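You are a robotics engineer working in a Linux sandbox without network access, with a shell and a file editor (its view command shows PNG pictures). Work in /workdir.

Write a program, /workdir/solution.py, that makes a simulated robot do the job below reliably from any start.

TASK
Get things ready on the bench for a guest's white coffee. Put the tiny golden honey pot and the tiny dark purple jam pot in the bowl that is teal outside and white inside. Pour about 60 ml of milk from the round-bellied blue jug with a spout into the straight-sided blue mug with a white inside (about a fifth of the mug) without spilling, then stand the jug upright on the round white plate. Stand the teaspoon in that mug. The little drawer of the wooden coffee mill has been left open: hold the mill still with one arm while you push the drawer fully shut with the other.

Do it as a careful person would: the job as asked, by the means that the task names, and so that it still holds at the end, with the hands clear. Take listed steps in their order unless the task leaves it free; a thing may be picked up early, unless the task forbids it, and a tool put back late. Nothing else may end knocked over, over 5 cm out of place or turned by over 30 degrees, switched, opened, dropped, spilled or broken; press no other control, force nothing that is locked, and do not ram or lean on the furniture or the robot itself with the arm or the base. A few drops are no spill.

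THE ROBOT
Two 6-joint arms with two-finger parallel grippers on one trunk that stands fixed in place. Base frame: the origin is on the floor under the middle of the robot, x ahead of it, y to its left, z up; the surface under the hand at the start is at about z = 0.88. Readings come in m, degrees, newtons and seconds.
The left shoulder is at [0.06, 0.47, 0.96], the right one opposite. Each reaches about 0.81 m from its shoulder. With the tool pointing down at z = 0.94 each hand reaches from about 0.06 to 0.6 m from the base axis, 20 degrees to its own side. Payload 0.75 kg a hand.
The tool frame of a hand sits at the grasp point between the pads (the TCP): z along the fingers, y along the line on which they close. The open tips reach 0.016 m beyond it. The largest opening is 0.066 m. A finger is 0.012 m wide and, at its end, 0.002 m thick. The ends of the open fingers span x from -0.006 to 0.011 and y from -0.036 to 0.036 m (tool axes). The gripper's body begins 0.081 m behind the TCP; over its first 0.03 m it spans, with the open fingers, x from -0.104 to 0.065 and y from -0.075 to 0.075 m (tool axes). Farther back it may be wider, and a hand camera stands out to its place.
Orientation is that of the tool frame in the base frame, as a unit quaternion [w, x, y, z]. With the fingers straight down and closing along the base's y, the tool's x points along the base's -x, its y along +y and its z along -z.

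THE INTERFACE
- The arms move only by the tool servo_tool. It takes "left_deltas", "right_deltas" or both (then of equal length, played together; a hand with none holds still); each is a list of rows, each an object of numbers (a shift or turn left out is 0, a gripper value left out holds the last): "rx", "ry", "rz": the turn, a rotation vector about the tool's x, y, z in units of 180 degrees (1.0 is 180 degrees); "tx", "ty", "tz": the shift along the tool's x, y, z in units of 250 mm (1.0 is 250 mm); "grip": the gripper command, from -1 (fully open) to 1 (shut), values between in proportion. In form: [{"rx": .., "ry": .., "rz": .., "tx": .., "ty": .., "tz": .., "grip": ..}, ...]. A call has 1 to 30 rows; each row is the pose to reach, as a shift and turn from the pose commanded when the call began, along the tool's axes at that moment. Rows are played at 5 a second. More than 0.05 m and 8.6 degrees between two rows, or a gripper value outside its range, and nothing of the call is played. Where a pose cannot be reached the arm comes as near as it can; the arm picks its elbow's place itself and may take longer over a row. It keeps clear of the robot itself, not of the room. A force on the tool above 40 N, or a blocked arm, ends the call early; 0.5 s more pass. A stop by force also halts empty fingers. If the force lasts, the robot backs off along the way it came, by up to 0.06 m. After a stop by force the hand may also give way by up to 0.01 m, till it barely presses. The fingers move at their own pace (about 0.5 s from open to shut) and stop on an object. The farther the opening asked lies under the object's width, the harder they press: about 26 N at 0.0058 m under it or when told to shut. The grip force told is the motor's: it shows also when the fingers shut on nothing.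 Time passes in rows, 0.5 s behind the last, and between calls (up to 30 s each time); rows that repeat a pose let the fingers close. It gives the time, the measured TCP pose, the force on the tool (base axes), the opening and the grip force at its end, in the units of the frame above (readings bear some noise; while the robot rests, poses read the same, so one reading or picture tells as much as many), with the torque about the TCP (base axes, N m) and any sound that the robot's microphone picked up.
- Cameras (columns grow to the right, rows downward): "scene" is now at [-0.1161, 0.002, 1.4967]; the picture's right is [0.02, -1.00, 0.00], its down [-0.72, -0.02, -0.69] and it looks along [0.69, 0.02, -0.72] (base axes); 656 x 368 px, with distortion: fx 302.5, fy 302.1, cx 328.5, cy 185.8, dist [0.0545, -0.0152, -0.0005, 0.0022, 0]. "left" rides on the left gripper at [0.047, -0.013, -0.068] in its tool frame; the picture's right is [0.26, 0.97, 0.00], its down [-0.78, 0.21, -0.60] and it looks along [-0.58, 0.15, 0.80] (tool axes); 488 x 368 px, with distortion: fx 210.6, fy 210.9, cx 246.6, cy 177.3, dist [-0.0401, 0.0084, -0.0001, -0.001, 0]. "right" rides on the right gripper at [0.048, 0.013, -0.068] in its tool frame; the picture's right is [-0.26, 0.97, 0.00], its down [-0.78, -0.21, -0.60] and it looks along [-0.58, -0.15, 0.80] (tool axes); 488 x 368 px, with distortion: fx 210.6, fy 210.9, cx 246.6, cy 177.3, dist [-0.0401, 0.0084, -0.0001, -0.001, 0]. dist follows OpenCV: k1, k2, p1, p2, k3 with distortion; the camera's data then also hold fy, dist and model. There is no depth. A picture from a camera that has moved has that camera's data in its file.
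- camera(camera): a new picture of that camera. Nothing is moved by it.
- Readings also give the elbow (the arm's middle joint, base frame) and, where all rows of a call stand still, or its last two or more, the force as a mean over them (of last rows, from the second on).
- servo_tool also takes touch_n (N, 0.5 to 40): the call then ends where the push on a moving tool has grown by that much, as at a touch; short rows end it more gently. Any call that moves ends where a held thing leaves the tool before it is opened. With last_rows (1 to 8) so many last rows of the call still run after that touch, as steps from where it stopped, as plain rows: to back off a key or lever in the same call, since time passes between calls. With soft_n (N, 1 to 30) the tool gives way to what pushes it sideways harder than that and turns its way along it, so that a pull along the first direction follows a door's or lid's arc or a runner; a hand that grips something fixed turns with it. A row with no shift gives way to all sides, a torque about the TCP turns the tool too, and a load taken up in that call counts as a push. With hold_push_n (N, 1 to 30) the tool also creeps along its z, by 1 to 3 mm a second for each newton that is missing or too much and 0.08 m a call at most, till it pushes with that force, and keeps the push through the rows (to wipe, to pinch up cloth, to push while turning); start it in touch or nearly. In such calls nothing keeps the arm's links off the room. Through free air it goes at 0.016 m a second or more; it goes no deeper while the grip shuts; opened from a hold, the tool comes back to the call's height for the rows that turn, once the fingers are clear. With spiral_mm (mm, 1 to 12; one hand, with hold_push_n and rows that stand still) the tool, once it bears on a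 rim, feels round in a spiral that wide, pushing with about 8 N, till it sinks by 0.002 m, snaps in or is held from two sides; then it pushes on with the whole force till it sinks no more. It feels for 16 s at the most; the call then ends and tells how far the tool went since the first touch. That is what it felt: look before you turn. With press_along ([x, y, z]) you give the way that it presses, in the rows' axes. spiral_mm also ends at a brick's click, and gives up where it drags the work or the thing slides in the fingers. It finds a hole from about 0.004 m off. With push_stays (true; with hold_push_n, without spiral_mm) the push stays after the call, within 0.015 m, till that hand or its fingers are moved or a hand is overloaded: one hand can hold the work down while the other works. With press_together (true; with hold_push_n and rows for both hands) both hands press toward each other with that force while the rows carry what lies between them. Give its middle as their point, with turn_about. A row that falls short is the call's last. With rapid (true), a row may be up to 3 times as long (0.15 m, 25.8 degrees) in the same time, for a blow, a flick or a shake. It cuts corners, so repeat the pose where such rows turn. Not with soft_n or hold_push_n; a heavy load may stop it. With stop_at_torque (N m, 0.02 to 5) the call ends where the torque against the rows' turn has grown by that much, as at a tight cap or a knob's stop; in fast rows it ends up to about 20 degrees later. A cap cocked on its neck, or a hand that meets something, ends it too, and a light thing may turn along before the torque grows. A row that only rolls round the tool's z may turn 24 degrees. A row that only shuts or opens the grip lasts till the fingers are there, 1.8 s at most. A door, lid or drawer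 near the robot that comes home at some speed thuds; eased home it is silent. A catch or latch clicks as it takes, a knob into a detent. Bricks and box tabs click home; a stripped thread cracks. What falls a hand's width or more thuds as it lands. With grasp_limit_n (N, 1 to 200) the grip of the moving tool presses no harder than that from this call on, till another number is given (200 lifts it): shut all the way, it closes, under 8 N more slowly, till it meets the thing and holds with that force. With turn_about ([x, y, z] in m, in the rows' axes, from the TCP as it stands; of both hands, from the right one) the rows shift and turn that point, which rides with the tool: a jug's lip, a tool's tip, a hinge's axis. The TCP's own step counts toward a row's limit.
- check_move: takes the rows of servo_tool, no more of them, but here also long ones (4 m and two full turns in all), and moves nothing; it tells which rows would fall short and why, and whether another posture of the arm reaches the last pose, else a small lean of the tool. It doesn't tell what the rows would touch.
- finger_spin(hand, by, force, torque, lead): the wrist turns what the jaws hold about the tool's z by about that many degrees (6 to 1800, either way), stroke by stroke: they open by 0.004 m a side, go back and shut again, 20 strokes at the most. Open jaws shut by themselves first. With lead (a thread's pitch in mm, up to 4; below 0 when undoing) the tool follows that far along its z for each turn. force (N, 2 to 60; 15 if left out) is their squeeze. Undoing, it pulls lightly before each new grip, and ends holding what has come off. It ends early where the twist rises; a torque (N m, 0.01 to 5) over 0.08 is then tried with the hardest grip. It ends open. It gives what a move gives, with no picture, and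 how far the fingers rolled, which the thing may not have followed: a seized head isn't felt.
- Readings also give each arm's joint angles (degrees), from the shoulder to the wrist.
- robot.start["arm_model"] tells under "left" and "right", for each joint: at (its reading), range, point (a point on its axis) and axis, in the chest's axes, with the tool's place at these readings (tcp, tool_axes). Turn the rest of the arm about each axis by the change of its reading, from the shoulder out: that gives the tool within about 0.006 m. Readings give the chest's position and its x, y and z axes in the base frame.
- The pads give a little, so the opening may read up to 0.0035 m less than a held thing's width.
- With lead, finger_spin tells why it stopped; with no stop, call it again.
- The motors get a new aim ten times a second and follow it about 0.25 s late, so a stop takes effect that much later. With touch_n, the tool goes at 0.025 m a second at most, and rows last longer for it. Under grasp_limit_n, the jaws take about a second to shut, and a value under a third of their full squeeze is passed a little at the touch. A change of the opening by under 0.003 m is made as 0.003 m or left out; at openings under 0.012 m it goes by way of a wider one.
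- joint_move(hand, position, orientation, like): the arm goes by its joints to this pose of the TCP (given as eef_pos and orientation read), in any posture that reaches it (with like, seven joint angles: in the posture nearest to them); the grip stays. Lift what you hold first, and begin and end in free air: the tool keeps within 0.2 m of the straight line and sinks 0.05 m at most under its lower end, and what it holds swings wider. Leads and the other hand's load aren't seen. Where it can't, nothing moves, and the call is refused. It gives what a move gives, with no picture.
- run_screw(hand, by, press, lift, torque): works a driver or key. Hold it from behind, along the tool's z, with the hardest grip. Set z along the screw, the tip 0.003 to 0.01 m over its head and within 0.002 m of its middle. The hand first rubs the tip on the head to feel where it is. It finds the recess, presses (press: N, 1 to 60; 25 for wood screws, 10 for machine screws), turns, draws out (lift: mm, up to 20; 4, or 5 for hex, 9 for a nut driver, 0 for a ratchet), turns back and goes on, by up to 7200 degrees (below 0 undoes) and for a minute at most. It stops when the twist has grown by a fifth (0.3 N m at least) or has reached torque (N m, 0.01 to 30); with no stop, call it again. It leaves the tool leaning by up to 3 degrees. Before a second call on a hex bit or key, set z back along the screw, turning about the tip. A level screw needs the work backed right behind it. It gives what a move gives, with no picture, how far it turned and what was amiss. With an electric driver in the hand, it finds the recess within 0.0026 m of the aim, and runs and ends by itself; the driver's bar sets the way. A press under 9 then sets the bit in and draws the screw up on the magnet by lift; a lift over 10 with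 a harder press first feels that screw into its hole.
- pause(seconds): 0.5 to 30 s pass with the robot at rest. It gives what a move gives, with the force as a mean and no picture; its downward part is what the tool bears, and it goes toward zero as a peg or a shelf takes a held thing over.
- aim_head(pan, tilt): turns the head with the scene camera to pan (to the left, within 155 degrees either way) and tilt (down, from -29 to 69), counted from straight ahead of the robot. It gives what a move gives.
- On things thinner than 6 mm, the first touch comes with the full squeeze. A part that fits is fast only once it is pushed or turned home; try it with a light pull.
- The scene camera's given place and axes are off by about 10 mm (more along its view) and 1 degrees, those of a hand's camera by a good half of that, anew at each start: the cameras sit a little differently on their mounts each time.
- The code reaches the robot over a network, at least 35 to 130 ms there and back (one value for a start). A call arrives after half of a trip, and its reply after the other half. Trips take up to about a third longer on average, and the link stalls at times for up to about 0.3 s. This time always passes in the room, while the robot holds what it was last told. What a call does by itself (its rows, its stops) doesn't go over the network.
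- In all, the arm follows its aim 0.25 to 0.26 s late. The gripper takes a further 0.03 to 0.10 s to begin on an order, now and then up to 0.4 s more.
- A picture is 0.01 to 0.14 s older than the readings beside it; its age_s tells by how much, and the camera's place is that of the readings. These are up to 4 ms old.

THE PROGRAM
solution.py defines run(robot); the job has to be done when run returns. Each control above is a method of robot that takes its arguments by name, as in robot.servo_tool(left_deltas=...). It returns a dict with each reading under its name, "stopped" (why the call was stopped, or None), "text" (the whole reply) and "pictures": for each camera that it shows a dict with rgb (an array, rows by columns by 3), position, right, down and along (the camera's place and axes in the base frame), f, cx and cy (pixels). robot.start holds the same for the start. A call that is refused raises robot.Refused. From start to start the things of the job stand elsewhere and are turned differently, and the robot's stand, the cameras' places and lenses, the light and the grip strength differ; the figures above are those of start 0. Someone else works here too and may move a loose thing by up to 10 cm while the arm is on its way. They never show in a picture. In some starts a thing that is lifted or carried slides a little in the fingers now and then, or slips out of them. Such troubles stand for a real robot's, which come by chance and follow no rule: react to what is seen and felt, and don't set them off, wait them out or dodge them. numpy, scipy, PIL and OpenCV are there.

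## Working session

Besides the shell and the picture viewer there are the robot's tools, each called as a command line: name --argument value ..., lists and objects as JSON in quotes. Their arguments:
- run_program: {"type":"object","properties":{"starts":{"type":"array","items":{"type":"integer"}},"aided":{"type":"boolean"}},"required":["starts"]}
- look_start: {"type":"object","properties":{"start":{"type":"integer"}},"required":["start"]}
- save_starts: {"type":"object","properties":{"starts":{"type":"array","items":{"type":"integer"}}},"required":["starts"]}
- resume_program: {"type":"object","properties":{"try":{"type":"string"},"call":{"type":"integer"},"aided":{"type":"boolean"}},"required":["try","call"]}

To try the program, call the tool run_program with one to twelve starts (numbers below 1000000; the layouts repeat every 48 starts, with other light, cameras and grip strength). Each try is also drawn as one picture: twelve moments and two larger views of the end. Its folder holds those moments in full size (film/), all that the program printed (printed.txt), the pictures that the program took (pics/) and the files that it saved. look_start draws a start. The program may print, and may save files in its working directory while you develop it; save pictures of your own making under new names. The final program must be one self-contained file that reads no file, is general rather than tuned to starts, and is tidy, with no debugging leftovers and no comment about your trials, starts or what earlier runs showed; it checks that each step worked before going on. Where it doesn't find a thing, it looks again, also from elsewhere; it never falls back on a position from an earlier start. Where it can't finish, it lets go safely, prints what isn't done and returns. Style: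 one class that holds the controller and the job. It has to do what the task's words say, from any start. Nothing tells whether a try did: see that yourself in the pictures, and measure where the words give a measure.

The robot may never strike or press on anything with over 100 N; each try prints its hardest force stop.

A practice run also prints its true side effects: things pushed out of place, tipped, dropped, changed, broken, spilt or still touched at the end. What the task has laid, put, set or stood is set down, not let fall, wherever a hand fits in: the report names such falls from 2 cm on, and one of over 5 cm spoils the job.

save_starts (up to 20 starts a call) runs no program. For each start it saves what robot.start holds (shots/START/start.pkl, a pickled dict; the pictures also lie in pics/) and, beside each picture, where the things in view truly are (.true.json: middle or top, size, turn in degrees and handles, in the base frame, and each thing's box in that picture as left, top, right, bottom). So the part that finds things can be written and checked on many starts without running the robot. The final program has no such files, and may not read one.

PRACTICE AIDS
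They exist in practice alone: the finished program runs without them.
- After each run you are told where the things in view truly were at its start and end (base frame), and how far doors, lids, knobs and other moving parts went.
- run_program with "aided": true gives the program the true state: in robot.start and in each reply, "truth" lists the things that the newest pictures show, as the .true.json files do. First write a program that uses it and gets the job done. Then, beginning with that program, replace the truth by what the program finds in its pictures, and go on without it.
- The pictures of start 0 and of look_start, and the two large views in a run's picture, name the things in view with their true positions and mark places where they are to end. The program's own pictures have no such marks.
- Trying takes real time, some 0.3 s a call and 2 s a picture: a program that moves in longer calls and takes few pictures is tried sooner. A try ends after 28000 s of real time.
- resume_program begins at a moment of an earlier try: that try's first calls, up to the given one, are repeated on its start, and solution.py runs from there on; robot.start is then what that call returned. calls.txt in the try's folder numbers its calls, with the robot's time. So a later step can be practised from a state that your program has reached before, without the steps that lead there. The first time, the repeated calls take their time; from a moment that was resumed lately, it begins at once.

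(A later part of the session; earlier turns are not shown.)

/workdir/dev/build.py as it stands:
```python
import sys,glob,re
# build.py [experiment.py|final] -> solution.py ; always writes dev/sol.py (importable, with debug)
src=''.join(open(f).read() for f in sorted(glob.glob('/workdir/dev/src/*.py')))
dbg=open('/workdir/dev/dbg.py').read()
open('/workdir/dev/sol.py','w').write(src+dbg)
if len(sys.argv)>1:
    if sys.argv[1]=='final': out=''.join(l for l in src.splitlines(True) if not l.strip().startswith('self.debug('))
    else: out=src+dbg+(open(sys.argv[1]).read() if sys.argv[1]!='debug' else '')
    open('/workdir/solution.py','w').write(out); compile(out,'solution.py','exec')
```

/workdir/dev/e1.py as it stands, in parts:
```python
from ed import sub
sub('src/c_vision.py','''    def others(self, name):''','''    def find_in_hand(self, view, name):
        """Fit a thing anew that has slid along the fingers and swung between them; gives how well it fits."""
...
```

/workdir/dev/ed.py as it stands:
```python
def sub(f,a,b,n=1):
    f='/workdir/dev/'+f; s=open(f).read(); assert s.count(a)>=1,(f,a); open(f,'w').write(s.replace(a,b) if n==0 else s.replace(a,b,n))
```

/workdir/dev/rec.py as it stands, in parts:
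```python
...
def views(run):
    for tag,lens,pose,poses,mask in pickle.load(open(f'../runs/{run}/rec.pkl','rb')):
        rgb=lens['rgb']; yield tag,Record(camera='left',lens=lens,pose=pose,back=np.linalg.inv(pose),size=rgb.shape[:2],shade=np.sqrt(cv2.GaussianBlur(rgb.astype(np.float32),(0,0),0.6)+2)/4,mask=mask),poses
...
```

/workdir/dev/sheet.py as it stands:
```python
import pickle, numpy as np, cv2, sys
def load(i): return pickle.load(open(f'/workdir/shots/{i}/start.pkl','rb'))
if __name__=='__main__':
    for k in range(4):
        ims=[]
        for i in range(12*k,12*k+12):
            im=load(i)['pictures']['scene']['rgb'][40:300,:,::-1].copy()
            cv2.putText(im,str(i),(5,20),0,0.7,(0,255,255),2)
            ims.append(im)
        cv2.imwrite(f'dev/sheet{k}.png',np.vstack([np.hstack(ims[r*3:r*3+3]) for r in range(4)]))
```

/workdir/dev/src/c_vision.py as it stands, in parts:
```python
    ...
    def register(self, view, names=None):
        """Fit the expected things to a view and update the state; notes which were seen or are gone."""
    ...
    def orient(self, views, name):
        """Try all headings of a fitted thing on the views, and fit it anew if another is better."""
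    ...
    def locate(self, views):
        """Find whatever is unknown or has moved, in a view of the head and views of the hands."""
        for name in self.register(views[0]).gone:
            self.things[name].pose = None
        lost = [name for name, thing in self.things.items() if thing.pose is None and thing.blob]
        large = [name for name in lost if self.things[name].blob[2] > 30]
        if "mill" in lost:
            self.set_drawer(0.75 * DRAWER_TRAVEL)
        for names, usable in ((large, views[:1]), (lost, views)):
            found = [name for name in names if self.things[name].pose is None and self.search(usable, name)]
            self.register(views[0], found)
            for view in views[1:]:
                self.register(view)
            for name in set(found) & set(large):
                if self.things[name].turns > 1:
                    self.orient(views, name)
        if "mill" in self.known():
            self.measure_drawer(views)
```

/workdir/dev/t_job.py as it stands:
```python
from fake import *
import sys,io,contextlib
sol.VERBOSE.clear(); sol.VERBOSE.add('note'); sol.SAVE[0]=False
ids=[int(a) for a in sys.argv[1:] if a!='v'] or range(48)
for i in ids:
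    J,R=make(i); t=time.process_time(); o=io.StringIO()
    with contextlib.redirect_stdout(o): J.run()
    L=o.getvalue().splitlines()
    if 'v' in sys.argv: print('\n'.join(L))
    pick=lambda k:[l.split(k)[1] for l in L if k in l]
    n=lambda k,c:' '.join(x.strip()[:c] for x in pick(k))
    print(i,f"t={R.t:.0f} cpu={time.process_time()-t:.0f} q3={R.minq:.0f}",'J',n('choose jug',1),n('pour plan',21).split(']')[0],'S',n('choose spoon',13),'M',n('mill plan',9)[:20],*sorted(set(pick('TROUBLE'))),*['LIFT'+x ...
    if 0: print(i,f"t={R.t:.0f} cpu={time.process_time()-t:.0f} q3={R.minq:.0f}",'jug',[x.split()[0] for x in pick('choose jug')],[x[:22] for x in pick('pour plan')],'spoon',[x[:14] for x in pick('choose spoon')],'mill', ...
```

```bash
cd /workdir/dev; cat > e3.py <<'EOF'
from ed import sub
sub('src/c_vision.py','''            self.register(views[0], found)
            for view in views[1:]:
                self.register(view)
            for name in set(found) & set(large):
                if self.things[name].turns > 1:
                    self.orient(views, name)
''','''            self.register(views[0], found)
            for view in views[1:]:
                self.register(view)
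            for name in [name for name in found if name in large]:
                if name in views[0].gone and not any(name in view.seen for view in views[1:]):
                    self.things[name].pose = None
                elif self.things[name].turns > 1:
                    self.orient(views, name)
''')
EOF
python3 e3.py; python3 build.py debug; export OMP_NUM_THREADS=1; sed -i "s/,'S',n('choose spoon',13)/,'U',n('upright stand',20),'S',n('choose spoon',13)/" t_job.py; (timeout 560 python3 t_job.py $(seq 0 47) > /tmp/job.txt 2>&1 &) ; timeout 550 python3 t_find.py $(seq 0 59) $(seq 5000 5099) | cut -c1-160; cut -c1-150 /tmp/job.txt
```

```text
0 t=219 cpu=4 q3=47 J l 0.0123 [160.   8. U 0.0072 0.033 36 S left 0.0384 [ M 0.0264 le 
1 t=194 cpu=3 q3=47 J  0.007 [140.  24. U 0.0066 0.037 37 S left 0.0386 [ M 0.0263 le 
2 t=194 cpu=3 q3=46 J  0.0084 [340. -24. U 0.0013 0.094 27 S right 0.036 [ M 0.0272 le 
3 t=234 cpu=4 q3=32 J r 0.0097 [340.   0. U -0.0011 0.094 28 S left 0.0396 [ M 0.0239 le 
4 t=198 cpu=3 q3=45 J  0.0059 [330.   0. U -0.0008 0.087 30 S right 0.039 [ M 0.0263 le 
5 t=215 cpu=3 q3=33 J l 0.0078 [320. -16. U 0.0039 0.067 34 S left 0.0356 [ M 0.0269 le LIFT jug 0.015 180 [0.005 0.005 0.005 0.001 0.001 0.003] [0.00
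6 t=217 cpu=3 q3=33 J r 0.0056 [320. -16. U 0.0014 0.067 34 S left 0.0356 [ M 0.0269 le 
7 t=65 cpu=1 q3=35 J   U  S right 0.0299  M   the handles of the jug and the drawer are hooked into each other Not done: pour the milk; stand the jug 
8 t=213 cpu=4 q3=41 J l 0.0122 [160.   8. U 0.007 0.033 36 S left 0.0423 [ M 0.0221 le 
9 t=202 cpu=4 q3=44 J r 0.0095 [330.   0. U 0.0035 0.075 29 S right 0.0373  M 0.0276 le 
10 t=222 cpu=4 q3=41 J l 0.0039 [140.  24. U 0.0053 0.041 38 S left 0.0314 [ M 0.0134 le 
11 t=224 cpu=4 q3=35 J l 0.0073 [330.   0. U 0.001 0.075 32 S left 0.0385 [ M 0.0287 le 
12 t=218 cpu=4 q3=32 J l 0.0079 [310. -16. U 0.0047 0.047 37 S left 0.0377 [ M 0.0264 le LIFT jug 0.015 180 [0.005 0.005 0.005 0.001 0.001 0.003] [0.0
13 t=189 cpu=2 q3=38 J  0.0004 [0. 0. U -0.0039 0.122 31 S right 0.0384  M 0.0218 ri 
14 t=219 cpu=3 q3=48 J r 0.0062 [20.  0. U -0.0051 0.142 31 S right 0.0391  M 0.0252 le 
15 t=210 cpu=3 q3=46 J r 0.0013 [340.   0. U -0.0023 0.107 26 S right 0.0358  M 0.0271 le 
16 t=193 cpu=3 q3=39 J  0.0122 [160.   8. U 0.0069 0.033 36 S left 0.0397 [ M 0.0267 le 
17 t=198 cpu=4 q3=46 J  0.0127 [150.   8. U 0.0066 0.032 37 S right 0.0364  M 0.0257 le 
18 t=241 cpu=3 q3=42 J r -0.001 [310. -32. U 0.0012 0.047 37 S left 0.0346 [ M 0.0247 le 
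19 t=189 cpu=4 q3=42 J  0.0016 [150.   0. U 0.0072 0.032 36 S right 0.0379  M 0.0254 le 
20 t=237 cpu=4 q3=31 J l 0.0061 [330. -16. U 0.0005 0.075 33 S left 0.038 [  M 0.0267 le LIFT honey 0.03 120 [-0.006 -0.006 -0.015 -0.02  -0.02  -0.01
21 t=217 cpu=4 q3=35 J r 0.0102 [350.   0. U -0.0031 0.114 25 S left 0.0393 [ M 0.0287 le 
22 t=205 cpu=3 q3=53 J l 0.0075 [150.  24. U 0.0068 0.036 38 S right 0.0404  M 0.02 righ LIFT jam 0.015 60 [0.008 0.008 0.003 0.002 0.002 0.003] [0.00
23 t=222 cpu=4 q3=35 J l 0.0085 [150.  24. U 0.0065 0.036 38 S left 0.04 [ 0 M 0.0217 le 
24 t=224 cpu=5 q3=44 J r 0.0099 [350.   0. U -0.0028 0.128 24 S right 0.0379  M 0.0288 le LIFT jug 0.015 180 [0.005 0.005 0.005 0.001 0.001 0.003] [0.
25 t=209 cpu=3 q3=46 J l 0.0123 [160.   8. U 0.0072 0.033 36 S right 0.0371  M 0.0204 ri 
26 t=210 cpu=3 q3=34 J r 0.0102 [350.   0. U -0.0018 0.114 25 S right 0.0391  M 0.0192 ri 
27 t=219 cpu=4 q3=32 J l 0.0067 [320. -24. U 0.0036 0.067 35 S left 0.0366 [ M 0.0264 le LIFT honey 0.015 90 [ 0.003  0.003 -0.002 -0.003 -0.003 -0.00
28 t=207 cpu=5 q3=35 J r 0.0102 [350.   0. U -0.0018 0.114 25 S right 0.0364  M 0.0287 le 
29 t=230 cpu=3 q3=42 J l 0.0024 [310. -32. U 0.0048 0.048 38 S left 0.0359 [ M 0.0247 le LIFT jug 0.015 180 [0.005 0.005 0.005 0.001 0.001 0.003] [0.0
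30 t=214 cpu=3 q3=32 J l 0.0052 [150.  16. U 0.007 0.034 37 S right 0.0353  M 0.0257 le 
31 t=210 cpu=4 q3=34 J r 0.0123 [160.   8. U 0.0072 0.033 36 S left 0.0378 [ M 0.0274 le 
32 t=187 cpu=3 q3=45 J  0.0101 [330. -16. U 0.0032 0.056 33 S right 0.0389  M 0.0255 le 
33 t=201 cpu=3 q3=44 J  0.0047 [30.  0. U -0.0091 0.185 26 S right 0.0375  M 0.0276 le 
34 t=201 cpu=4 q3=42 J  0.0126 [160.   8. U 0.0069 0.033 36 S left 0.039 [  M 0.0266 le 
35 t=196 cpu=3 q3=40 J  0.0101 [330.  -8. U 0.0022 0.075 31 S right 0.0421  M 0.0226 le 
36 t=221 cpu=3 q3=33 J l 0.0078 [320. -16. U 0.0039 0.067 34 S left 0.0356 [ M 0.0269 le LIFT honey 0.03 120 [-0.006 -0.006 -0.015 -0.02  -0.02  -0.01
37 t=219 cpu=3 q3=46 J l 0.0124 [160.   8. U 0.0071 0.033 36 S left 0.0414 [ M 0.0186 ri 
38 t=78 cpu=1 q3=54 J   U  S right 0.0335  M   the handles of the jug and the drawer are hooked into each other Not done: pour the milk; stand the jug
39 t=215 cpu=4 q3=42 J r 0.0102 [10.  0. U -0.0045 0.142 26 S right 0.0396  M 0.0288 le LIFT jug 0.015 180 [0.005 0.005 0.005 0.001 0.001 0.003] [0.00
40 t=220 cpu=5 q3=46 J r 0.0093 [330.   0. U 0.0012 0.075 32 S right 0.0359  M 0.0288 le LIFT honey 0.03 90 [-0.002 -0.002 -0.008 -0.01  -0.01  -0.009
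41 t=214 cpu=4 q3=40 J l 0.0074 [150.  24. U 0.0069 0.036 38 S left 0.0344 [ M 0.0286 le 
42 t=194 cpu=2 q3=33 J  0.0078 [320. -16. U 0.003 0.067 34 S left 0.0378 [ M 0.0197 ri 
43 t=218 cpu=4 q3=32 J l 0.0104 [150.  16. U 0.0069 0.034 37 S left 0.0386 [ M 0.0249 le 
44 t=194 cpu=3 q3=37 J  0.0104 [310. -16. U 0.006 0.038 37 S left 0.0416 [ M 0.0196 le 
45 t=197 cpu=3 q3=40 J  -0.002 [330.   0. U 0.0032 0.044 30 S right 0.038 [ M 0.0276 le 
46 t=218 cpu=3 q3=33 J l 0.0078 [320. -16. U 0.0039 0.067 34 S left 0.0356 [ M 0.0269 le LIFT jug 0.015 180 [0.005 0.005 0.005 0.001 0.001 0.003] [0.0
47 t=222 cpu=3 q3=31 J l 0.0025 [140.  32. U 0.0056 0.043 38 S left 0.0371 [ M 0.0184 ri 
```

```bash
cd /workdir/dev; export OMP_NUM_THREADS=1; nohup python3 -u t_find.py $(seq 0 59) $(seq 5000 5099) > /tmp/find.txt 2>&1 &
```

```text
(no output)
```

run_program --starts '[225,138,215,0,234,235,236,237]'

```text
start 225: the program ran to its end; ended at 247 s after 206 calls; force stops 0; side effects: none; picture: runs/048_start225/film.png
truly, at the start (base frame, m): small honey pot middle [0.336, 0.117, 0.9], turned -51.0 degrees; bowl top [0.371, 0.293, 0.887], turned -92.0 degrees; small jam pot middle [0.421, 0.158, 0.9], turned -61.0 degrees; milk jug middle [0.315, -0.057, 0.93], turned -167.0 degrees; blue mug middle [0.423, -0.186, 0.924], turned -13.0 degrees; plate top [0.41, -0.36, 0.885], turned 0.0 degrees; coffee mill middle [0.5, 0.01, 0.978], turned -90.0 degrees; coffee mill drawer middle [0.429, 0.01, 0.921], slid to 0.06 (shut 0.0, open 0.075); teaspoon middle [0.32, -0.2, 0.887], turned -90.0 degrees; coffee mill crank middle [0.5, -0.05, 1.101], turned to 0.0 degrees (shut 0.0, open 360.0); teal breakfast bowl middle [0.371, 0.293, 0.911],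 turned -92.0 degrees; egg middle [0.579, 0.502, 0.91], turned 161.0 degrees; plate middle [0.41, -0.36, 0.891], turned 0.0 degrees; egg middle [0.594, 0.544, 0.91], turned 95.0 degrees; orange half middle [0.58, 0.353, 0.912], turned 58.0 degrees; egg middle [0.595, 0.585, 0.91], turned 57.0 degrees
truly, at the end (base frame, m): small honey pot middle [0.374, 0.311, 0.907], turned -20.0 degrees; bowl top [0.371, 0.293, 0.887], turned -92.0 degrees; small jam pot middle [0.369, 0.27, 0.911], turned -99.0 degrees; milk jug middle [0.395, -0.352, 0.935], turned 151.0 degrees; blue mug middle [0.423, -0.186, 0.924], turned -13.0 degrees; coffee mill middle [0.499, 0.012, 0.978], turned -92.0 degrees; coffee mill drawer middle [0.489, 0.013, 0.921], slid to 0.0 (shut 0.0, open 0.075); teaspoon middle [0.382, -0.194, 0.952], turned 24.0 degrees; mug top [0.405, -0.182, 0.886], turned -13.0 degrees; teal breakfast bowl middle [0.371, 0.293, 0.911], turned -92.0 degrees; plate middle [0.41, -0.36, 0.891], turned 0.0 degrees; coffee mill crank middle [0.498, -0.048, 1.101], turned to -0.1 degrees (shut 0.0, open 360.0); orange half middle [0.58, 0.353, 0.912], turned 58.0 degrees; orange half middle [0.579, 0.271, 0.912], turned -67.0 degrees; lettuce leaf middle [0.579, -0.363, 0.893], turned -90.0 degrees; lettuce leaf middle [0.578, -0.27, 0.894], turned -89.0 degrees
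truly, parts that move: coffee mill drawer slides from 0 (shut) to 75 (open) mm: 60 at the start, -0 to 60 on the way, 0 at the end; coffee mill crank turns from 0 (shut) to 360 (open) degrees: 0 at the start, -0.1 to 0.1 on the way, -0.1 at the end
At 36 s: the jam is not where it was.
The mug holds about 56 ml of milk.
All done.

start 138: the program ran to its end; ended at 200 s after 131 calls; force stops 9, the hardest at 40 N; side effects: milk jug broken; spilled 134 ml or g; milk jug was dropped, not set down; something was spilt; picture: runs/048_start138/film.png
truly, at the start (base frame, m): small honey pot middle [0.355, 0.187, 0.9], turned 73.0 degrees; bowl top [0.486, 0.419, 0.887], turned 179.0 degrees; small jam pot middle [0.467, 0.308, 0.9], turned 94.0 degrees; milk jug middle [0.358, 0.011, 0.93], turned -106.0 degrees; blue mug middle [0.461, -0.13, 0.924], turned 180.0 degrees; plate top [0.46, -0.31, 0.885], turned 0.0 degrees; coffee mill middle [0.591, 0.072, 0.978], turned -152.0 degrees; coffee mill drawer middle [0.558, 0.134, 0.921], slid to 0.06 (shut 0.0, open 0.075); teaspoon middle [0.37, -0.15, 0.887], turned -90.0 degrees; coffee mill crank middle [0.538, 0.044, 1.101], turned to 0.0 degrees (shut 0.0, open 360.0); plate middle [0.46, -0.31, 0.891], turned 0.0 degrees; teal breakfast bowl middle [0.486, 0.419, 0.911], turned 179.0 degrees; orange half middle [0.631, 0.238, 0.912], turned 8.0 degrees
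truly, at the end (base frame, m): small honey pot middle [0.486, 0.438, 0.907], turned 95.0 degrees; bowl top [0.486, 0.419, 0.887], turned 179.0 degrees; small jam pot middle [0.486, 0.397, 0.91], turned 123.0 degrees; milk jug middle [173.499, 9.448, -59.98], turned -118.0 degrees; blue mug middle [0.478, -0.149, 0.924], turned -157.0 degrees; plate top [0.46, -0.311, 0.885], turned -1.0 degrees; coffee mill middle [0.591, 0.072, 0.978], turned -152.0 degrees; coffee mill drawer middle [0.558, 0.134, 0.921], slid to 0.06 (shut 0.0, open 0.075); teaspoon middle [0.37, -0.15, 0.887], turned -90.0 degrees; mug top [0.495, -0.142, 0.886], turned -157.0 degrees; plate middle [0.46, -0.311, 0.891], turned -1.0 degrees; teal breakfast bowl middle [0.486, 0.419, 0.911], turned 179.0 degrees; lettuce leaf middle [0.629, -0.313, 0.893], turned -90.0 degrees; lettuce leaf middle [0.628, -0.22, 0.894], turned -89.0 degrees; coffee mill crank middle [0.538, 0.044, 1.101], turned to 0.0 degrees (shut 0.0, open 360.0)
truly, parts that move: coffee mill drawer slides from 0 (shut) to 75 (open) mm: 60 at the start, 60 to 60 on the way, 60 at the end; coffee mill crank turns from 0 (shut) to 360 (open) degrees: 0 at the start, 0 to 0 on the way, 0 at the end
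At 13 s: the honey is not where it was.
At 83 s: the jug has slid in the fingers.
At 83 s: the right arm has no free way.
At 120 s: the right arm was stopped in row 1 (right hand): the force on the tool passed its limit at 40 N (the readings are from after the stop).
At 124 s: the right arm was stopped in row 6 (right hand): the force on the tool passed its limit at 40 N (the readings are from after the stop).
At 137 s: the right arm was stopped in row 6 (right hand): the force on the tool passed its limit at 40 N (the readings are from after the stop).
At 142 s: the right arm was stopped in row 6 (right hand): the force on the tool passed its limit at 40 N (the readings are from after the stop).
At 164 s: the right arm was stopped in row 3 (right hand): the force on the tool passed its limit at 40 N (the readings are from after the stop).
At 164 s: there is no room to set the jug down.
At 164 s: there is no room to set the jug down.
At 164 s: there is no room to set the jug down.
At 167 s: the right arm has no free way.
At 167 s: there is no room to set the jug down.
At 167 s: there is no room to set the jug down.
At 167 s: there is no room to set the jug down.
At 191 s: the jug has slid in the fingers.
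At 191 s: there is no room to set the jug down.
At 191 s: there is no room to set the jug down.
At 191 s: there is no room to set the jug down.
Not done: pour the milk; stand the jug on the plate; stand the teaspoon in the mug; shut the mill's drawer.

start 215: the program ran to its end; ended at 316 s after 275 calls; force stops 0; side effects: none; picture: runs/048_start215/film.png
truly, at the start (base frame, m): small honey pot middle [0.341, 0.198, 0.9], turned 14.0 degrees; bowl top [0.388, 0.465, 0.887], turned -54.0 degrees; small jam pot middle [0.477, 0.288, 0.9], turned 7.0 degrees; milk jug middle [0.389, 0.114, 0.93], turned 7.0 degrees; blue mug middle [0.457, -0.065, 0.924], turned 88.0 degrees; plate top [0.369, -0.329, 0.885], turned 5.0 degrees; coffee mill middle [0.605, 0.102, 0.979], turned -21.0 degrees; coffee mill drawer middle [0.58, 0.036, 0.923], slid to 0.0596 (shut 0.0, open 0.075); teaspoon middle [0.32, -0.1, 0.887], turned -90.0 degrees; plate middle [0.369, -0.329, 0.891], turned 5.0 degrees; coffee mill crank middle [0.663, 0.083, 1.102], turned to -0.4 degrees (shut 0.0, open 360.0); lettuce leaf middle [0.579, -0.263, 0.893], turned -90.0 degrees; orange half middle [0.581, 0.288, 0.912], turned 8.0 degrees
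truly, at the end (base frame, m): small honey pot middle [0.403, 0.452, 0.908], turned 59.0 degrees; bowl top [0.388, 0.465, 0.887], turned -54.0 degrees; small jam pot middle [0.375, 0.48, 0.909], turned 23.0 degrees; milk jug middle [0.358, -0.32, 0.935], turned 136.0 degrees; blue mug middle [0.455, -0.062, 0.924], turned 93.0 degrees; plate top [0.369, -0.329, 0.885], turned 5.0 degrees; coffee mill middle [0.61, 0.103, 0.978], turned -28.0 degrees; coffee mill drawer middle [0.605, 0.094, 0.921], slid to 0.0 (shut 0.0, open 0.075); teaspoon middle [0.432, -0.087, 0.952], turned 22.0 degrees; mug top [0.456, -0.081, 0.886], turned 93.0 degrees; plate middle [0.369, -0.329, 0.891], turned 5.0 degrees; teal breakfast bowl middle [0.388, 0.465, 0.911], turned -54.0 degrees; orange half middle [0.579, 0.371, 0.912], turned -67.0 degrees; orange half middle [0.581, 0.288, 0.912], turned 8.0 degrees; orange half middle [0.58, 0.453, 0.912], turned 58.0 degrees; lettuce leaf middle [0.579, -0.263, 0.893], turned -90.0 degrees
truly, parts that move: coffee mill drawer slides from 0 (shut) to 75 (open) mm: 59.6 at the start, -0 to 59.6 on the way, 0 at the end; coffee mill crank turns from 0 (shut) to 360 (open) degrees: -0.4 at the start, -0.5 to -0.4 on the way, -0.5 at the end
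The mug holds about 56 ml of milk.
At 192 s: the spoon is not where it was.
All done.

start 0: the program ran to its end; ended at 264 s after 220 calls; force stops 0; side effects: none; picture: runs/048_start0/film.png
truly, at the start (base frame, m): small honey pot middle [0.404, 0.206, 0.9], turned -120.0 degrees; bowl top [0.385, 0.44, 0.887], turned 82.0 degrees; small jam pot middle [0.434, 0.305, 0.9], turned -142.0 degrees; milk jug middle [0.275, 0.084, 0.93], turned 44.0 degrees; blue mug middle [0.385, -0.109, 0.924], turned -5.0 degrees; plate top [0.333, -0.389, 0.885], turned 92.0 degrees; coffee mill middle [0.553, 0.026, 0.978], turned -101.0 degrees; coffee mill drawer middle [0.484, 0.04, 0.921], slid to 0.06 (shut 0.0, open 0.075); teaspoon middle [0.27, -0.15, 0.887], turned -90.0 degrees; mug top [0.366, -0.107, 0.886], turned -5.0 degrees; coffee mill crank middle [0.541, -0.033, 1.101], turned to 0.0 degrees (shut 0.0, open 360.0); orange half middle [0.531, 0.238, 0.912], turned 8.0 degrees; orange half middle [0.529, 0.321, 0.912], turned -67.0 degrees; lettuce leaf middle [0.527, -0.128, 0.894], turned -92.0 degrees; teal breakfast bowl middle [0.385, 0.44, 0.911], turned 82.0 degrees; lettuce leaf middle [0.528, -0.22, 0.894], turned -89.0 degrees
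truly, at the end (base frame, m): small honey pot middle [0.384, 0.46, 0.908], turned -92.0 degrees; bowl top [0.385, 0.44, 0.887], turned 82.0 degrees; small jam pot middle [0.384, 0.419, 0.909], turned -112.0 degrees; milk jug middle [0.323, -0.376, 0.935], turned 121.0 degrees; blue mug middle [0.385, -0.109, 0.924], turned -5.0 degrees; plate top [0.333, -0.389, 0.885], turned 92.0 degrees; coffee mill middle [0.555, 0.028, 0.978], turned -99.0 degrees; coffee mill drawer middle [0.544, 0.03, 0.921], slid to -0.0 (shut 0.0, open 0.075); teaspoon middle [0.34, -0.104, 0.953], turned -15.0 degrees; mug top [0.366, -0.107, 0.886], turned -5.0 degrees; plate middle [0.333, -0.389, 0.891], turned 92.0 degrees; teal breakfast bowl middle [0.385, 0.44, 0.911], turned 82.0 degrees; orange half middle [0.529, 0.321, 0.912], turned -67.0 degrees; orange half middle [0.53, 0.403, 0.912], turned 58.0 degrees; lettuce leaf middle [0.529, -0.313, 0.893], turned -90.0 degrees; orange half middle [0.531, 0.238, 0.912], turned 8.0 degrees
truly, parts that move: coffee mill drawer slides from 0 (shut) to 75 (open) mm: 60 at the start, -0 to 60 on the way, -0 at the end; coffee mill crank turns from 0 (shut) to 360 (open) degrees: 0 at the start, 0 to 0 on the way, 0 at the end
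The mug holds about 56 ml of milk.
All done.

start 234: the program ran to its end; ended at 229 s after 189 calls; force stops 0; side effects: none; picture: runs/048_start234/film.png
truly, at the start (base frame, m): small honey pot middle [0.355, 0.187, 0.9], turned 73.0 degrees; bowl top [0.486, 0.419, 0.887], turned 179.0 degrees; small jam pot middle [0.467, 0.308, 0.9], turned 94.0 degrees; milk jug middle [0.358, 0.011, 0.93], turned -106.0 degrees; blue mug middle [0.461, -0.13, 0.924], turned 180.0 degrees; plate top [0.46, -0.31, 0.885], turned 0.0 degrees; coffee mill middle [0.591, 0.072, 0.978], turned -152.0 degrees; coffee mill drawer middle [0.558, 0.134, 0.921], slid to 0.06 (shut 0.0, open 0.075); teaspoon middle [0.37, -0.15, 0.887], turned -90.0 degrees; mug top [0.48, -0.13, 0.886], turned 180.0 degrees; coffee mill crank middle [0.538, 0.044, 1.101], turned to 0.0 degrees (shut 0.0, open 360.0); plate middle [0.46, -0.31, 0.891], turned 0.0 degrees; lettuce leaf middle [0.629, -0.313, 0.893], turned -90.0 degrees
truly, at the end (base frame, m): small honey pot middle [0.471, 0.432, 0.908], turned 146.0 degrees; bowl top [0.486, 0.419, 0.887], turned 179.0 degrees; small jam pot middle [0.502, 0.405, 0.909], turned 146.0 degrees; milk jug middle [0.472, -0.321, 0.935], turned -44.0 degrees; blue mug middle [0.461, -0.13, 0.924], turned 180.0 degrees; plate top [0.46, -0.31, 0.885], turned 0.0 degrees; coffee mill middle [0.594, 0.07, 0.978], turned -152.0 degrees; coffee mill drawer middle [0.589, 0.08, 0.921], slid to 0.0 (shut 0.0, open 0.075); teaspoon middle [0.457, -0.119, 0.951], turned -29.0 degrees; mug top [0.48, -0.13, 0.886], turned 180.0 degrees; plate middle [0.46, -0.31, 0.891], turned 0.0 degrees; teal breakfast bowl middle [0.486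, 0.419, 0.911], turned 179.0 degrees; coffee mill crank middle [0.541, 0.042, 1.101], turned to 0.1 degrees (shut 0.0, open 360.0)
truly, parts that move: coffee mill drawer slides from 0 (shut) to 75 (open) mm: 60 at the start, -0 to 60 on the way, 0 at the end; coffee mill crank turns from 0 (shut) to 360 (open) degrees: 0 at the start, 0 to 0.1 on the way, 0.1 at the end
The mug holds about 56 ml of milk.
All done.

start 235: the program ran to its end; ended at 407 s after 302 calls; force stops 0; side effects: tea spoon on the floor; picture: runs/048_start235/film.png
truly, at the start (base frame, m): small honey pot middle [0.314, 0.173, 0.9], turned 82.0 degrees; bowl top [0.404, 0.428, 0.887], turned -160.0 degrees; small jam pot middle [0.488, 0.231, 0.9], turned -35.0 degrees; milk jug middle [0.378, 0.03, 0.93], turned 0.0 degrees; blue mug middle [0.438, -0.082, 0.924], turned -16.0 degrees; plate top [0.397, -0.305, 0.885], turned 93.0 degrees; coffee mill middle [0.567, 0.086, 0.978], turned -104.0 degrees; coffee mill drawer middle [0.498, 0.103, 0.921], slid to 0.06 (shut 0.0, open 0.075); teaspoon middle [0.32, -0.1, 0.887], turned -90.0 degrees; mug top [0.42, -0.077, 0.886], turned -16.0 degrees; coffee mill crank middle [0.553, 0.027, 1.101], turned to 0.0 degrees (shut 0.0, open 360.0); plate middle [0.397, -0.305, 0.891], turned 93.0 degrees; teal breakfast bowl middle [0.404, 0.428, 0.911], turned -160.0 degrees; orange half middle [0.581, 0.288, 0.912], turned 8.0 degrees; orange half middle [0.579, 0.371, 0.912], turned -67.0 degrees; lettuce leaf middle [0.579, -0.263, 0.893], turned -90.0 degrees
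truly, at the end (base frame, m): small honey pot middle [0.391, 0.443, 0.908], turned 161.0 degrees; bowl top [0.404, 0.428, 0.887], turned -160.0 degrees; small jam pot middle [0.42, 0.413, 0.91], turned -55.0 degrees; milk jug middle [0.39, -0.293, 0.935], turned 121.0 degrees; blue mug middle [0.438, -0.082, 0.924], turned -16.0 degrees; plate top [0.397, -0.305, 0.885], turned 93.0 degrees; coffee mill middle [0.566, 0.084, 0.978], turned -109.0 degrees; coffee mill drawer middle [0.554, 0.088, 0.921], slid to 0.0023 (shut 0.0, open 0.075); teaspoon middle [0.296, 0.204, 0.007], turned -50.0 degrees; mug top [0.42, -0.077, 0.886], turned -16.0 degrees; teal breakfast bowl middle [0.404, 0.428, 0.911], turned -160.0 degrees; plate middle [0.397, -0.305, 0.891], turned 93.0 degrees; orange half middle [0.579, 0.371, 0.912], turned -67.0 degrees; orange half middle [0.581, 0.288, 0.912], turned 8.0 degrees; orange half middle [0.58, 0.453, 0.912], turned 58.0 degrees; lettuce leaf middle [0.579, -0.263, 0.893], turned -90.0 degrees
truly, parts that move: coffee mill drawer slides from 0 (shut) to 75 (open) mm: 60 at the start, 2.3 to 60.4 on the way, 2.3 at the end; coffee mill crank turns from 0 (shut) to 360 (open) degrees: 0 at the start, 0 to 0.3 on the way, 0.3 at the end
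The mug holds about 56 ml of milk.
At 192 s: the left arm was stopped in row 12 (left hand): the held thing left the tool.
At 211 s: the spoon is not where it was.
At 237 s: the spoon is not between the fingers.
Not done: stand the teaspoon in the mug.

start 236: the program ran to its end; ended at 229 s after 196 calls; force stops 0; side effects: none; picture: runs/048_start236/film.png
truly, at the start (base frame, m): small honey pot middle [0.332, 0.227, 0.9], turned -150.0 degrees; bowl top [0.395, 0.398, 0.887], turned 110.0 degrees; small jam pot middle [0.458, 0.221, 0.9], turned -142.0 degrees; milk jug middle [0.366, 0.082, 0.93], turned -96.0 degrees; blue mug middle [0.46, -0.092, 0.924], turned -5.0 degrees; plate top [0.41, -0.26, 0.885], turned 0.0 degrees; coffee mill middle [0.607, 0.107, 0.978], turned -116.0 degrees; coffee mill drawer middle [0.543, 0.138, 0.921], slid to 0.06 (shut 0.0, open 0.075); teaspoon middle [0.32, -0.1, 0.887], turned -90.0 degrees; mug top [0.441, -0.09, 0.886], turned -5.0 degrees; coffee mill crank middle [0.581, 0.053, 1.101], turned to 0.0 degrees (shut 0.0, open 360.0); teal breakfast bowl middle [0.395, 0.398, 0.911], turned 110.0 degrees; plate middle [0.41, -0.26, 0.891], turned 0.0 degrees; orange half middle [0.581, 0.288, 0.912], turned 8.0 degrees; orange half middle [0.579, 0.371, 0.912], turned -67.0 degrees; lettuce leaf middle [0.579, -0.263, 0.893], turned -90.0 degrees
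truly, at the end (base frame, m): small honey pot middle [0.376, 0.4, 0.908], turned -97.0 degrees; bowl top [0.395, 0.398, 0.887], turned 110.0 degrees; small jam pot middle [0.416, 0.401, 0.91], turned -115.0 degrees; milk jug middle [0.419, -0.276, 0.935], turned -60.0 degrees; blue mug middle [0.46, -0.092, 0.924], turned -5.0 degrees; plate top [0.41, -0.26, 0.885], turned 0.0 degrees; coffee mill middle [0.609, 0.106, 0.978], turned -117.0 degrees; coffee mill drawer middle [0.599, 0.111, 0.921], slid to 0.0 (shut 0.0, open 0.075); teaspoon middle [0.431, -0.115, 0.954], turned 41.0 degrees; mug top [0.441, -0.09, 0.886], turned -5.0 degrees; teal breakfast bowl middle [0.395, 0.398, 0.911], turned 110.0 degrees; plate middle [0.41, -0.26, 0.891], turned 0.0 degrees; orange half middle [0.579, 0.371, 0.912], turned -67.0 degrees; orange half middle [0.581, 0.288, 0.912], turned 8.0 degrees; orange half middle [0.58, 0.453, 0.912], turned 58.0 degrees; lettuce leaf middle [0.579, -0.263, 0.893], turned -90.0 degrees
truly, parts that move: coffee mill drawer slides from 0 (shut) to 75 (open) mm: 60 at the start, -0 to 60 on the way, 0 at the end; coffee mill crank turns from 0 (shut) to 360 (open) degrees: 0 at the start, 0 to 0 on the way, -0 at the end
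The mug holds about 57 ml of milk.
All done.

start 237: the program ran to its end; ended at 237 s after 196 calls; force stops 0; side effects: none; picture: runs/048_start237/film.png
truly, at the start (base frame, m): small honey pot middle [0.385, 0.22, 0.9], turned -157.0 degrees; bowl top [0.337, 0.383, 0.887], turned 50.0 degrees; small jam pot middle [0.315, 0.187, 0.9], turned 153.0 degrees; milk jug middle [0.275, -0.098, 0.93], turned 135.0 degrees; blue mug middle [0.408, -0.241, 0.924], turned 6.0 degrees; plate top [0.36, -0.41, 0.885], turned 0.0 degrees; coffee mill middle [0.45, -0.04, 0.978], turned -90.0 degrees; coffee mill drawer middle [0.379, -0.04, 0.921], slid to 0.06 (shut 0.0, open 0.075); teaspoon middle [0.27, -0.25, 0.887], turned -90.0 degrees; coffee mill crank middle [0.45, -0.1, 1.101], turned to 0.0 degrees (shut 0.0, open 360.0); teal breakfast bowl middle [0.337, 0.383, 0.911], turned 50.0 degrees; egg middle [0.529, 0.452, 0.91], turned 161.0 degrees; egg middle [0.544, 0.494, 0.91], turned 95.0 degrees; egg middle [0.545, 0.535, 0.91], turned 57.0 degrees; egg tray middle [0.56, 0.48, 0.895], turned -90.0 degrees; orange half middle [0.53, 0.303, 0.912], turned 58.0 degrees
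truly, at the end (base frame, m): small honey pot middle [0.337, 0.402, 0.908], turned -126.0 degrees; bowl top [0.337, 0.383, 0.887], turned 50.0 degrees; small jam pot middle [0.337, 0.361, 0.91], turned -175.0 degrees; milk jug middle [0.375, -0.422, 0.935], turned -29.0 degrees; blue mug middle [0.408, -0.241, 0.924], turned 6.0 degrees; plate top [0.36, -0.41, 0.885], turned 0.0 degrees; coffee mill middle [0.474, 0.009, 0.978], turned -84.0 degrees; coffee mill drawer middle [0.458, 0.007, 0.921], slid to 0.0052 (shut 0.0, open 0.075); teaspoon middle [0.409, -0.259, 0.951], turned 143.0 degrees; mug top [0.389, -0.243, 0.886], turned 6.0 degrees; teal breakfast bowl middle [0.337, 0.383, 0.911], turned 50.0 degrees; plate middle [0.36, -0.41, 0.891], turned 0.0 degrees; orange half middle [0.53, 0.303, 0.912], turned 58.0 degrees; egg middle [0.529, 0.452, 0.91], turned 161.0 degrees; lettuce leaf middle [0.528, -0.32, 0.894], turned -89.0 degrees; coffee mill crank middle [0.478, -0.052, 1.101], turned to 2.5 degrees (shut 0.0, open 360.0)
truly, parts that move: coffee mill drawer slides from 0 (shut) to 75 (open) mm: 60 at the start, 5.2 to 60.8 on the way, 5.2 at the end; coffee mill crank turns from 0 (shut) to 360 (open) degrees: 0 at the start, 0 to 2.5 on the way, 2.5 at the end
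The mug holds about 59 ml of milk.
At 185 s: the mill is not where it was.
All done.
```

```bash
cd /workdir; cat /tmp/find.txt | cut -c1-150; grep -v "^    settle" runs/048_start138/log.txt | sed -n '/gripped jug/,$p' | cut -c1-190 | head -75
```

```text
12  mug [  1.  -1. -56.] | after [1. 1. 4. 2. 3. 2. 1. 1.]
22  mug [ -6.  -3. -21.] | after [ 7.  6. 11.  4. 10. 10.  8.  6.]
23  | after [ 6. 11.  9. 17.  5. 10. 14. 12.]
27  mug [   0.   -3. -176.] | after [4. 3. 4. 3. 3. 2. 1. 2.]
29  mug [ -2.   9. -28.] mill [  -5.   12. -179.] | after [10.  9. 12. 11.  9. 11. 12.  8.]
30  mill [   2.    6. -179.] | after [2. 4. 4. 8. 2. 3. 6. 5.]
32  spoon [  -1.   -5. -176.] | after [6. 5. 8. 4. 6. 6. 5. 5.]
36  mill [ -4.  -9. 179.] | after [ 5.  8. 10. 10.  7.  9.  9.  8.]
43  mug [ 5. -3. 44.] | after [7. 5. 8. 4. 6. 6. 7. 5.]
48  mill [  0.   1. 180.] | after [1. 1. 1. 0. 1. 0. 1. 1.]
53  mill [ -1.  -7. 179.] | after [5. 8. 8. 7. 7. 7. 7. 7.]
55  mill [  -2.    7. -179.] | after [4. 5. 4. 6. 6. 5. 7. 5.]
5007  mill [  1.  -3. 180.] | after [1. 3. 4. 3. 2. 4. 3. 2.]
5014  mug [ -0.   3. -26.] | after [3. 3. 2. 3. 2. 2. 3. 3.]
5022  mill [   1.    5. -178.] | after [2. 4. 6. 9. 3. 3. 5. 7.]
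5028  mill [ -7.  -1. 180.] | after [5. 6. 9. 5. 7. 8. 7. 6.]
5029  spoon [  -6.   94. -174.] | after [ 4.  3.  4.  2.  4.  4.  5. 94.]
5031 right | after [0. 4. 2. 2. 2. 2. 1. 2.]
5040  mill [ -8.   1. 180.] | after [7. 7. 7. 8. 8. 8. 8. 8.]
5047 right mug [  4. -12. 166.] honey MISSING mill [  4. -12. 180.] | after [ 9. 12. 15. 10. nan 12. 12. 24.]
5052  mug [ -3.   3. 169.] | after [3. 3. 7. 4. 5. 5. 4. 3.]
5062  mug [-0. -4. 32.] | after [5. 4. 7. 4. 6. 5. 2. 4.]
5069  mug [  7.   4. -25.] | after [8. 7. 5. 7. 6. 6. 8. 8.]
5070  mill [  8.  -5. 180.] | after [8. 7. 8. 9. 8. 6. 8. 8.]
5076  mill [-13.  -8. 179.] | after [13. 16. 10. 19. 12. 12. 13. 16.]
5086  mill [-11.  -0. 180.] | after [ 9. 10.  7. 14.  9.  9. 11. 12.]
5095  mill [   5.    7. -179.] | after [ 6.  8.  4. 10.  6.  6.  7.  9.]
5097  mill [ -3.  -1. 180.] | after [2. 3. 4. 3. 3. 3. 3. 3.]
['jug', 'mug', 'bowl', 'plate', 'honey', 'jam', 'mill', 'spoon'] 
 [[3.3 3.8 4.5 3.6 3.9 4.1 3.4 3.3]
 [2.3 2.5 3.8 2.2 2.6 2.7 3.2 2.4]
 [0.7 0.7 0.  0.  0.  0.  0.5 0.5]] 759.4520206451416
 t=77.0 gripped jug 0.0061 25.4
      #69 servo r n=3 t=78.2 p=[0.3454, -0.0152, 0.9626] w=0.0061 g=24.8 F=[-1.2, -1.1, -14.3] q=[56, 24, 79, 7, 58, 161] 
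  [43] t=78.2 cpu=9 right jug:0.85 
 t=78.2 pour plan 0.0077 [320. -16.] [ 0.45  -0.019  1.148]
 t=78.2 upright stand 0.0029 0.067 34
      #71 servo r n=18 t=82.9 p=[0.5011, -0.2589, 1.0367] w=0.0106 g=24.9 F=[-28.1, -7.4, -14.7] q=[18, 31, 52, 20, 102, 79] 
  [44] t=82.9 cpu=10 right plate:0.54 GONE jug
  [45] t=82.9 cpu=10 right  GONE jug
  [46] t=82.9 cpu=10 right  GONE jug
 t=82.9 slid 0.0151 35 {}
 t=82.9 TROUBLE the jug has slid in the fingers
 t=82.9 TROUBLE the right arm has no free way
 t=82.9 TROUBLE the right arm has no free way
      #73 servo r n=30 t=102.1 p=[0.3179, -0.2985, 1.0256] w=0.0106 g=25.0 F=[-4.1, -4.3, -1.9] q=[40, 10, 90, -10, 110, -15] 
      #74 servo r n=30 t=108.7 p=[0.2487, -0.1219, 1.0012] w=0.0104 g=24.4 F=[2.2, 18.6, -2.7] q=[83, 8, 104, -49, 78, -71] 
      #75 servo r n=15 t=112.3 p=[0.3202, 0.001, 0.9797] w=0.008 g=25.3 F=[-9.5, -15.3, 3.4] q=[69, 12, 108, -80, 21, -84] 
      #76 servo r n=1 t=113.1 p=[0.3221, 0.003, 0.9783] w=0.008 g=24.8 F=[-2.7, 1.3, 8.8] q=[68, 13, 108, -82, 21, -82] 
  [47] t=113.1 cpu=22 right  
  [48] t=113.1 cpu=23 right  
  [49] t=113.1 cpu=23 right  
      #78 servo r n=1 t=114.3 p=[0.3262, -0.0005, 0.9776] w=0.0072 g=24.5 F=[1.3, 2.6, 9.9] q=[68, 13, 108, -81, 21, -85] 
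      #79 servo r n=1 t=115.1 p=[0.3255, -0.0004, 0.9777] w=0.0072 g=24.8 F=[6.3, 5.2, 13.1] q=[68, 13, 108, -82, 21, -84] 
      #80 servo r n=1 t=115.9 p=[0.3215, 0.0012, 0.9762] w=0.007 g=25.6 F=[3.9, 6.8, 14.3] q=[69, 13, 108, -80, 21, -85] 
      #81 servo r n=2 t=116.9 p=[0.3211, 0.0023, 0.9697] w=0.0055 g=25.5 F=[1.4, 1.0, 27.6] q=[69, 14, 110, -92, 21, -72] 
      #82 servo r n=1 t=117.7 p=[0.3214, 0.0022, 0.9694] w=0.0055 g=24.9 F=[0.2, -3.8, 36.5] q=[68, 14, 110, -93, 21, -71] 
      #83 servo r n=1 t=118.7 p=[0.3221, 0.0011, 0.967] w=0.0051 g=25.2 F=[-1.1, -0.1, -2.7] q=[68, 14, 110, -93, 21, -71] stopped in row 1 (right hand): the force on the tool passed its lim
      #84 joint r n=0 t=119.5 p=[0.322, 0.0009, 0.9668] w=0.0051 g=25.0 F=[4.3, 11.3, 7.3] q=[68, 14, 110, -93, 21, -71]  stops so far: 1, the hardest at 40 N
 t=119.5 TROUBLE the right arm was stopped in row 1 (right hand): the force on the tool passed its limit at 40 N (the readings are from after the stop)
      #85 servo r n=2 t=120.7 p=[0.3206, -0.0025, 0.973] w=0.0051 g=25.1 F=[0.5, -1.3, -11.8] q=[68, 13, 109, -80, 21, -84]  stops so far: 1, the hardest at 40 N
  [50] t=120.7 cpu=23 right  
  [51] t=120.7 cpu=23 right  
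  [52] t=120.7 cpu=23 right  
      #87 servo r n=6 t=123.0 p=[0.3215, -0.0029, 0.9646] w=0.0051 g=25.0 F=[1.0, -1.0, -0.6] q=[68, 13, 111, -90, 21, -73] stopped in row 6 (right hand): the force on the tool passed its li
      #88 joint r n=0 t=123.8 p=[0.3215, -0.0032, 0.9645] w=0.0049 g=25.2 F=[2.3, 2.6, 7.5] q=[68, 13, 111, -90, 21, -73]  stops so far: 2, the hardest at 40 N
 t=123.8 TROUBLE the right arm was stopped in row 6 (right hand): the force on the tool passed its limit at 40 N (the readings are from after the stop)
      #89 servo r n=2 t=124.9 p=[0.3217, 0.0001, 0.9717] w=0.0049 g=25.1 F=[0.4, 0.3, -11.5] q=[68, 13, 109, -80, 21, -84]  stops so far: 2, the hardest at 40 N
  [53] t=124.9 cpu=23 right  
  [54] t=124.9 cpu=24 right  
  [55] t=124.9 cpu=24 right  
      #91 servo r n=6 t=127.3 p=[0.3213, -0.002, 0.9639] w=0.0049 g=25.3 F=[-0.7, -0.7, -1.0] q=[68, 14, 111, -90, 21, -74] stopped in row 6 (right hand): the force on the tool passed its li
      #92 joint r n=0 t=128.2 p=[0.3211, -0.0022, 0.9638] w=0.0049 g=25.0 F=[2.1, 5.8, 10.3] q=[68, 14, 111, -91, 21, -73]  stops so far: 3, the hardest at 40 N
 t=128.2 TROUBLE the right arm was stopped in row 6 (right hand): the force on the tool passed its limit at 40 N (the readings are from after the stop)
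      #93 servo r n=2 t=129.4 p=[0.3218, 0.0003, 0.9724] w=0.0049 g=24.5 F=[1.4, -0.1, -10.6] q=[68, 13, 109, -81, 21, -83]  stops so far: 3, the hardest at 40 N
  [56] t=129.4 cpu=24 right  
  [57] t=129.4 cpu=24 right jug:0.44 
  [58] t=129.4 cpu=24 right  
      #95 servo r n=6 t=131.9 p=[0.3211, -0.0025, 0.9629] w=0.0049 g=25.0 F=[-0.1, -0.7, -1.0] q=[68, 14, 111, -92, 21, -73] stopped in row 6 (right hand): the force on the tool passed its l
      #96 joint r n=0 t=132.7 p=[0.321, -0.0026, 0.9628] w=0.0049 g=25.0 F=[2.6, 6.1, 10.4] q=[68, 14, 111, -92, 21, -72]  stops so far: 4, the hardest at 40 N
 t=132.7 TROUBLE the right arm was stopped in row 6 (right hand): the force on the tool passed its limit at 40 N (the readings are from after the stop)
      #97 servo r n=2 t=134.1 p=[0.3214, 0.0004, 0.9736] w=0.0047 g=24.9 F=[0.5, -0.1, -10.5] q=[68, 13, 108, -80, 21, -85]  stops so far: 4, the hardest at 40 N
  [59] t=134.1 cpu=24 right  
  [60] t=134.1 cpu=25 right jug:0.35 
  [61] t=134.1 cpu=25 right  
      #99 servo r n=6 t=136.5 p=[0.3202, -0.0029, 0.9605] w=0.0049 g=25.1 F=[-1.3, 1.3, 0.1] q=[68, 14, 111, -91, 21, -73] stopped in row 6 (right hand): the force on the tool passed its lim
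      #100 joint r n=0 t=137.3 p=[0.3198, -0.0029, 0.9603] w=0.0049 g=25.4 F=[0.5, 6.0, 10.3] q=[69, 14, 111, -93, 21, -72]  stops so far: 5, the hardest at 40 N
 t=137.3 TROUBLE the right arm was stopped in row 6 (right hand): the force on the tool passed its limit at 40 N (the readings are from after the stop)
      #101 servo r n=2 t=138.4 p=[0.3208, -0.0001, 0.9699] w=0.0049 g=24.9 F=[0.5, 0.3, -10.5] q=[68, 13, 109, -81, 21, -84]  stops so far: 5, the hardest at 40 N
  [62] t=138.4 cpu=25 right  
  [63] t=138.4 cpu=25 right  GONE jug
  [64] t=138.4 cpu=25 right  GONE jug
      #103 servo r n=6 t=140.8 p=[0.318, -0.0025, 0.9579] w=0.0051 g=25.0 F=[-0.6, -2.9, 0.0] q=[69, 14, 111, -92, 21, -73] stopped in row 6 (right hand): the force on the tool passed its li
      #104 joint r n=0 t=141.6 p=[0.3176, -0.0026, 0.9577] w=0.0049 g=24.7 F=[2.2, 5.7, 10.7] q=[69, 14, 111, -93, 21, -72]  stops so far: 6, the hardest at 40 N
 t=141.6 TROUBLE the right arm was stopped in row 6 (right hand): the force on the tool passed its limit at 40 N (the readings are from after the stop)
      #105 servo r n=2 t=142.7 p=[0.3217, -0.0007, 0.9713] w=0.0049 g=24.6 F=[0.6, -0.2, -10.3] q=[68, 13, 109, -82, 21, -83]  stops so far: 6, the hardest at 40 N
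  [65] t=142.7 cpu=25 right  
  [66] t=142.7 cpu=26 right jug:0.43 
  [67] t=142.7 cpu=26 right jug:0.42 
      #107 servo r n=6 t=145.2 p=[0.3206, -0.0036, 0.958] w=0.0051 g=25.8 F=[-1.1, -2.1, -0.6] q=[68, 14, 111, -91, 21, -73] stopped in row 6 (right hand): the force on the tool passed its l
      #108 joint r n=0 t=146.0 p=[0.3206, -0.0039, 0.9578] w=0.0051 g=24.9 F=[2.0, 0.0, 7.1] q=[68, 14, 111, -91, 21, -73]  stops so far: 7, the hardest at 40 N
 t=146.0 TROUBLE the right arm was stopped in row 6 (right hand): the force on the tool passed its limit at 40 N (the readings are from after the stop)
      #109 servo r n=2 t=147.0 p=[0.3215, -0.0005, 0.9714] w=0.0051 g=25.0 F=[0.6, -0.4, -11.2] q=[68, 13, 109, -80, 21, -84]  stops so far: 7, the hardest at 40 N
  [68] t=147.0 cpu=26 right  
  [69] t=147.0 cpu=26 right jug:0.43 
  [70] t=147.0 cpu=26 right jug:0.37 
      #111 servo r n=6 t=149.5 p=[0.3207, -0.0043, 0.9577] w=0.0051 g=24.7 F=[-1.3, -1.0, -1.8] q=[68, 14, 111, -91, 21, -73] stopped in row 6 (right hand): the force on the tool passed its 
```

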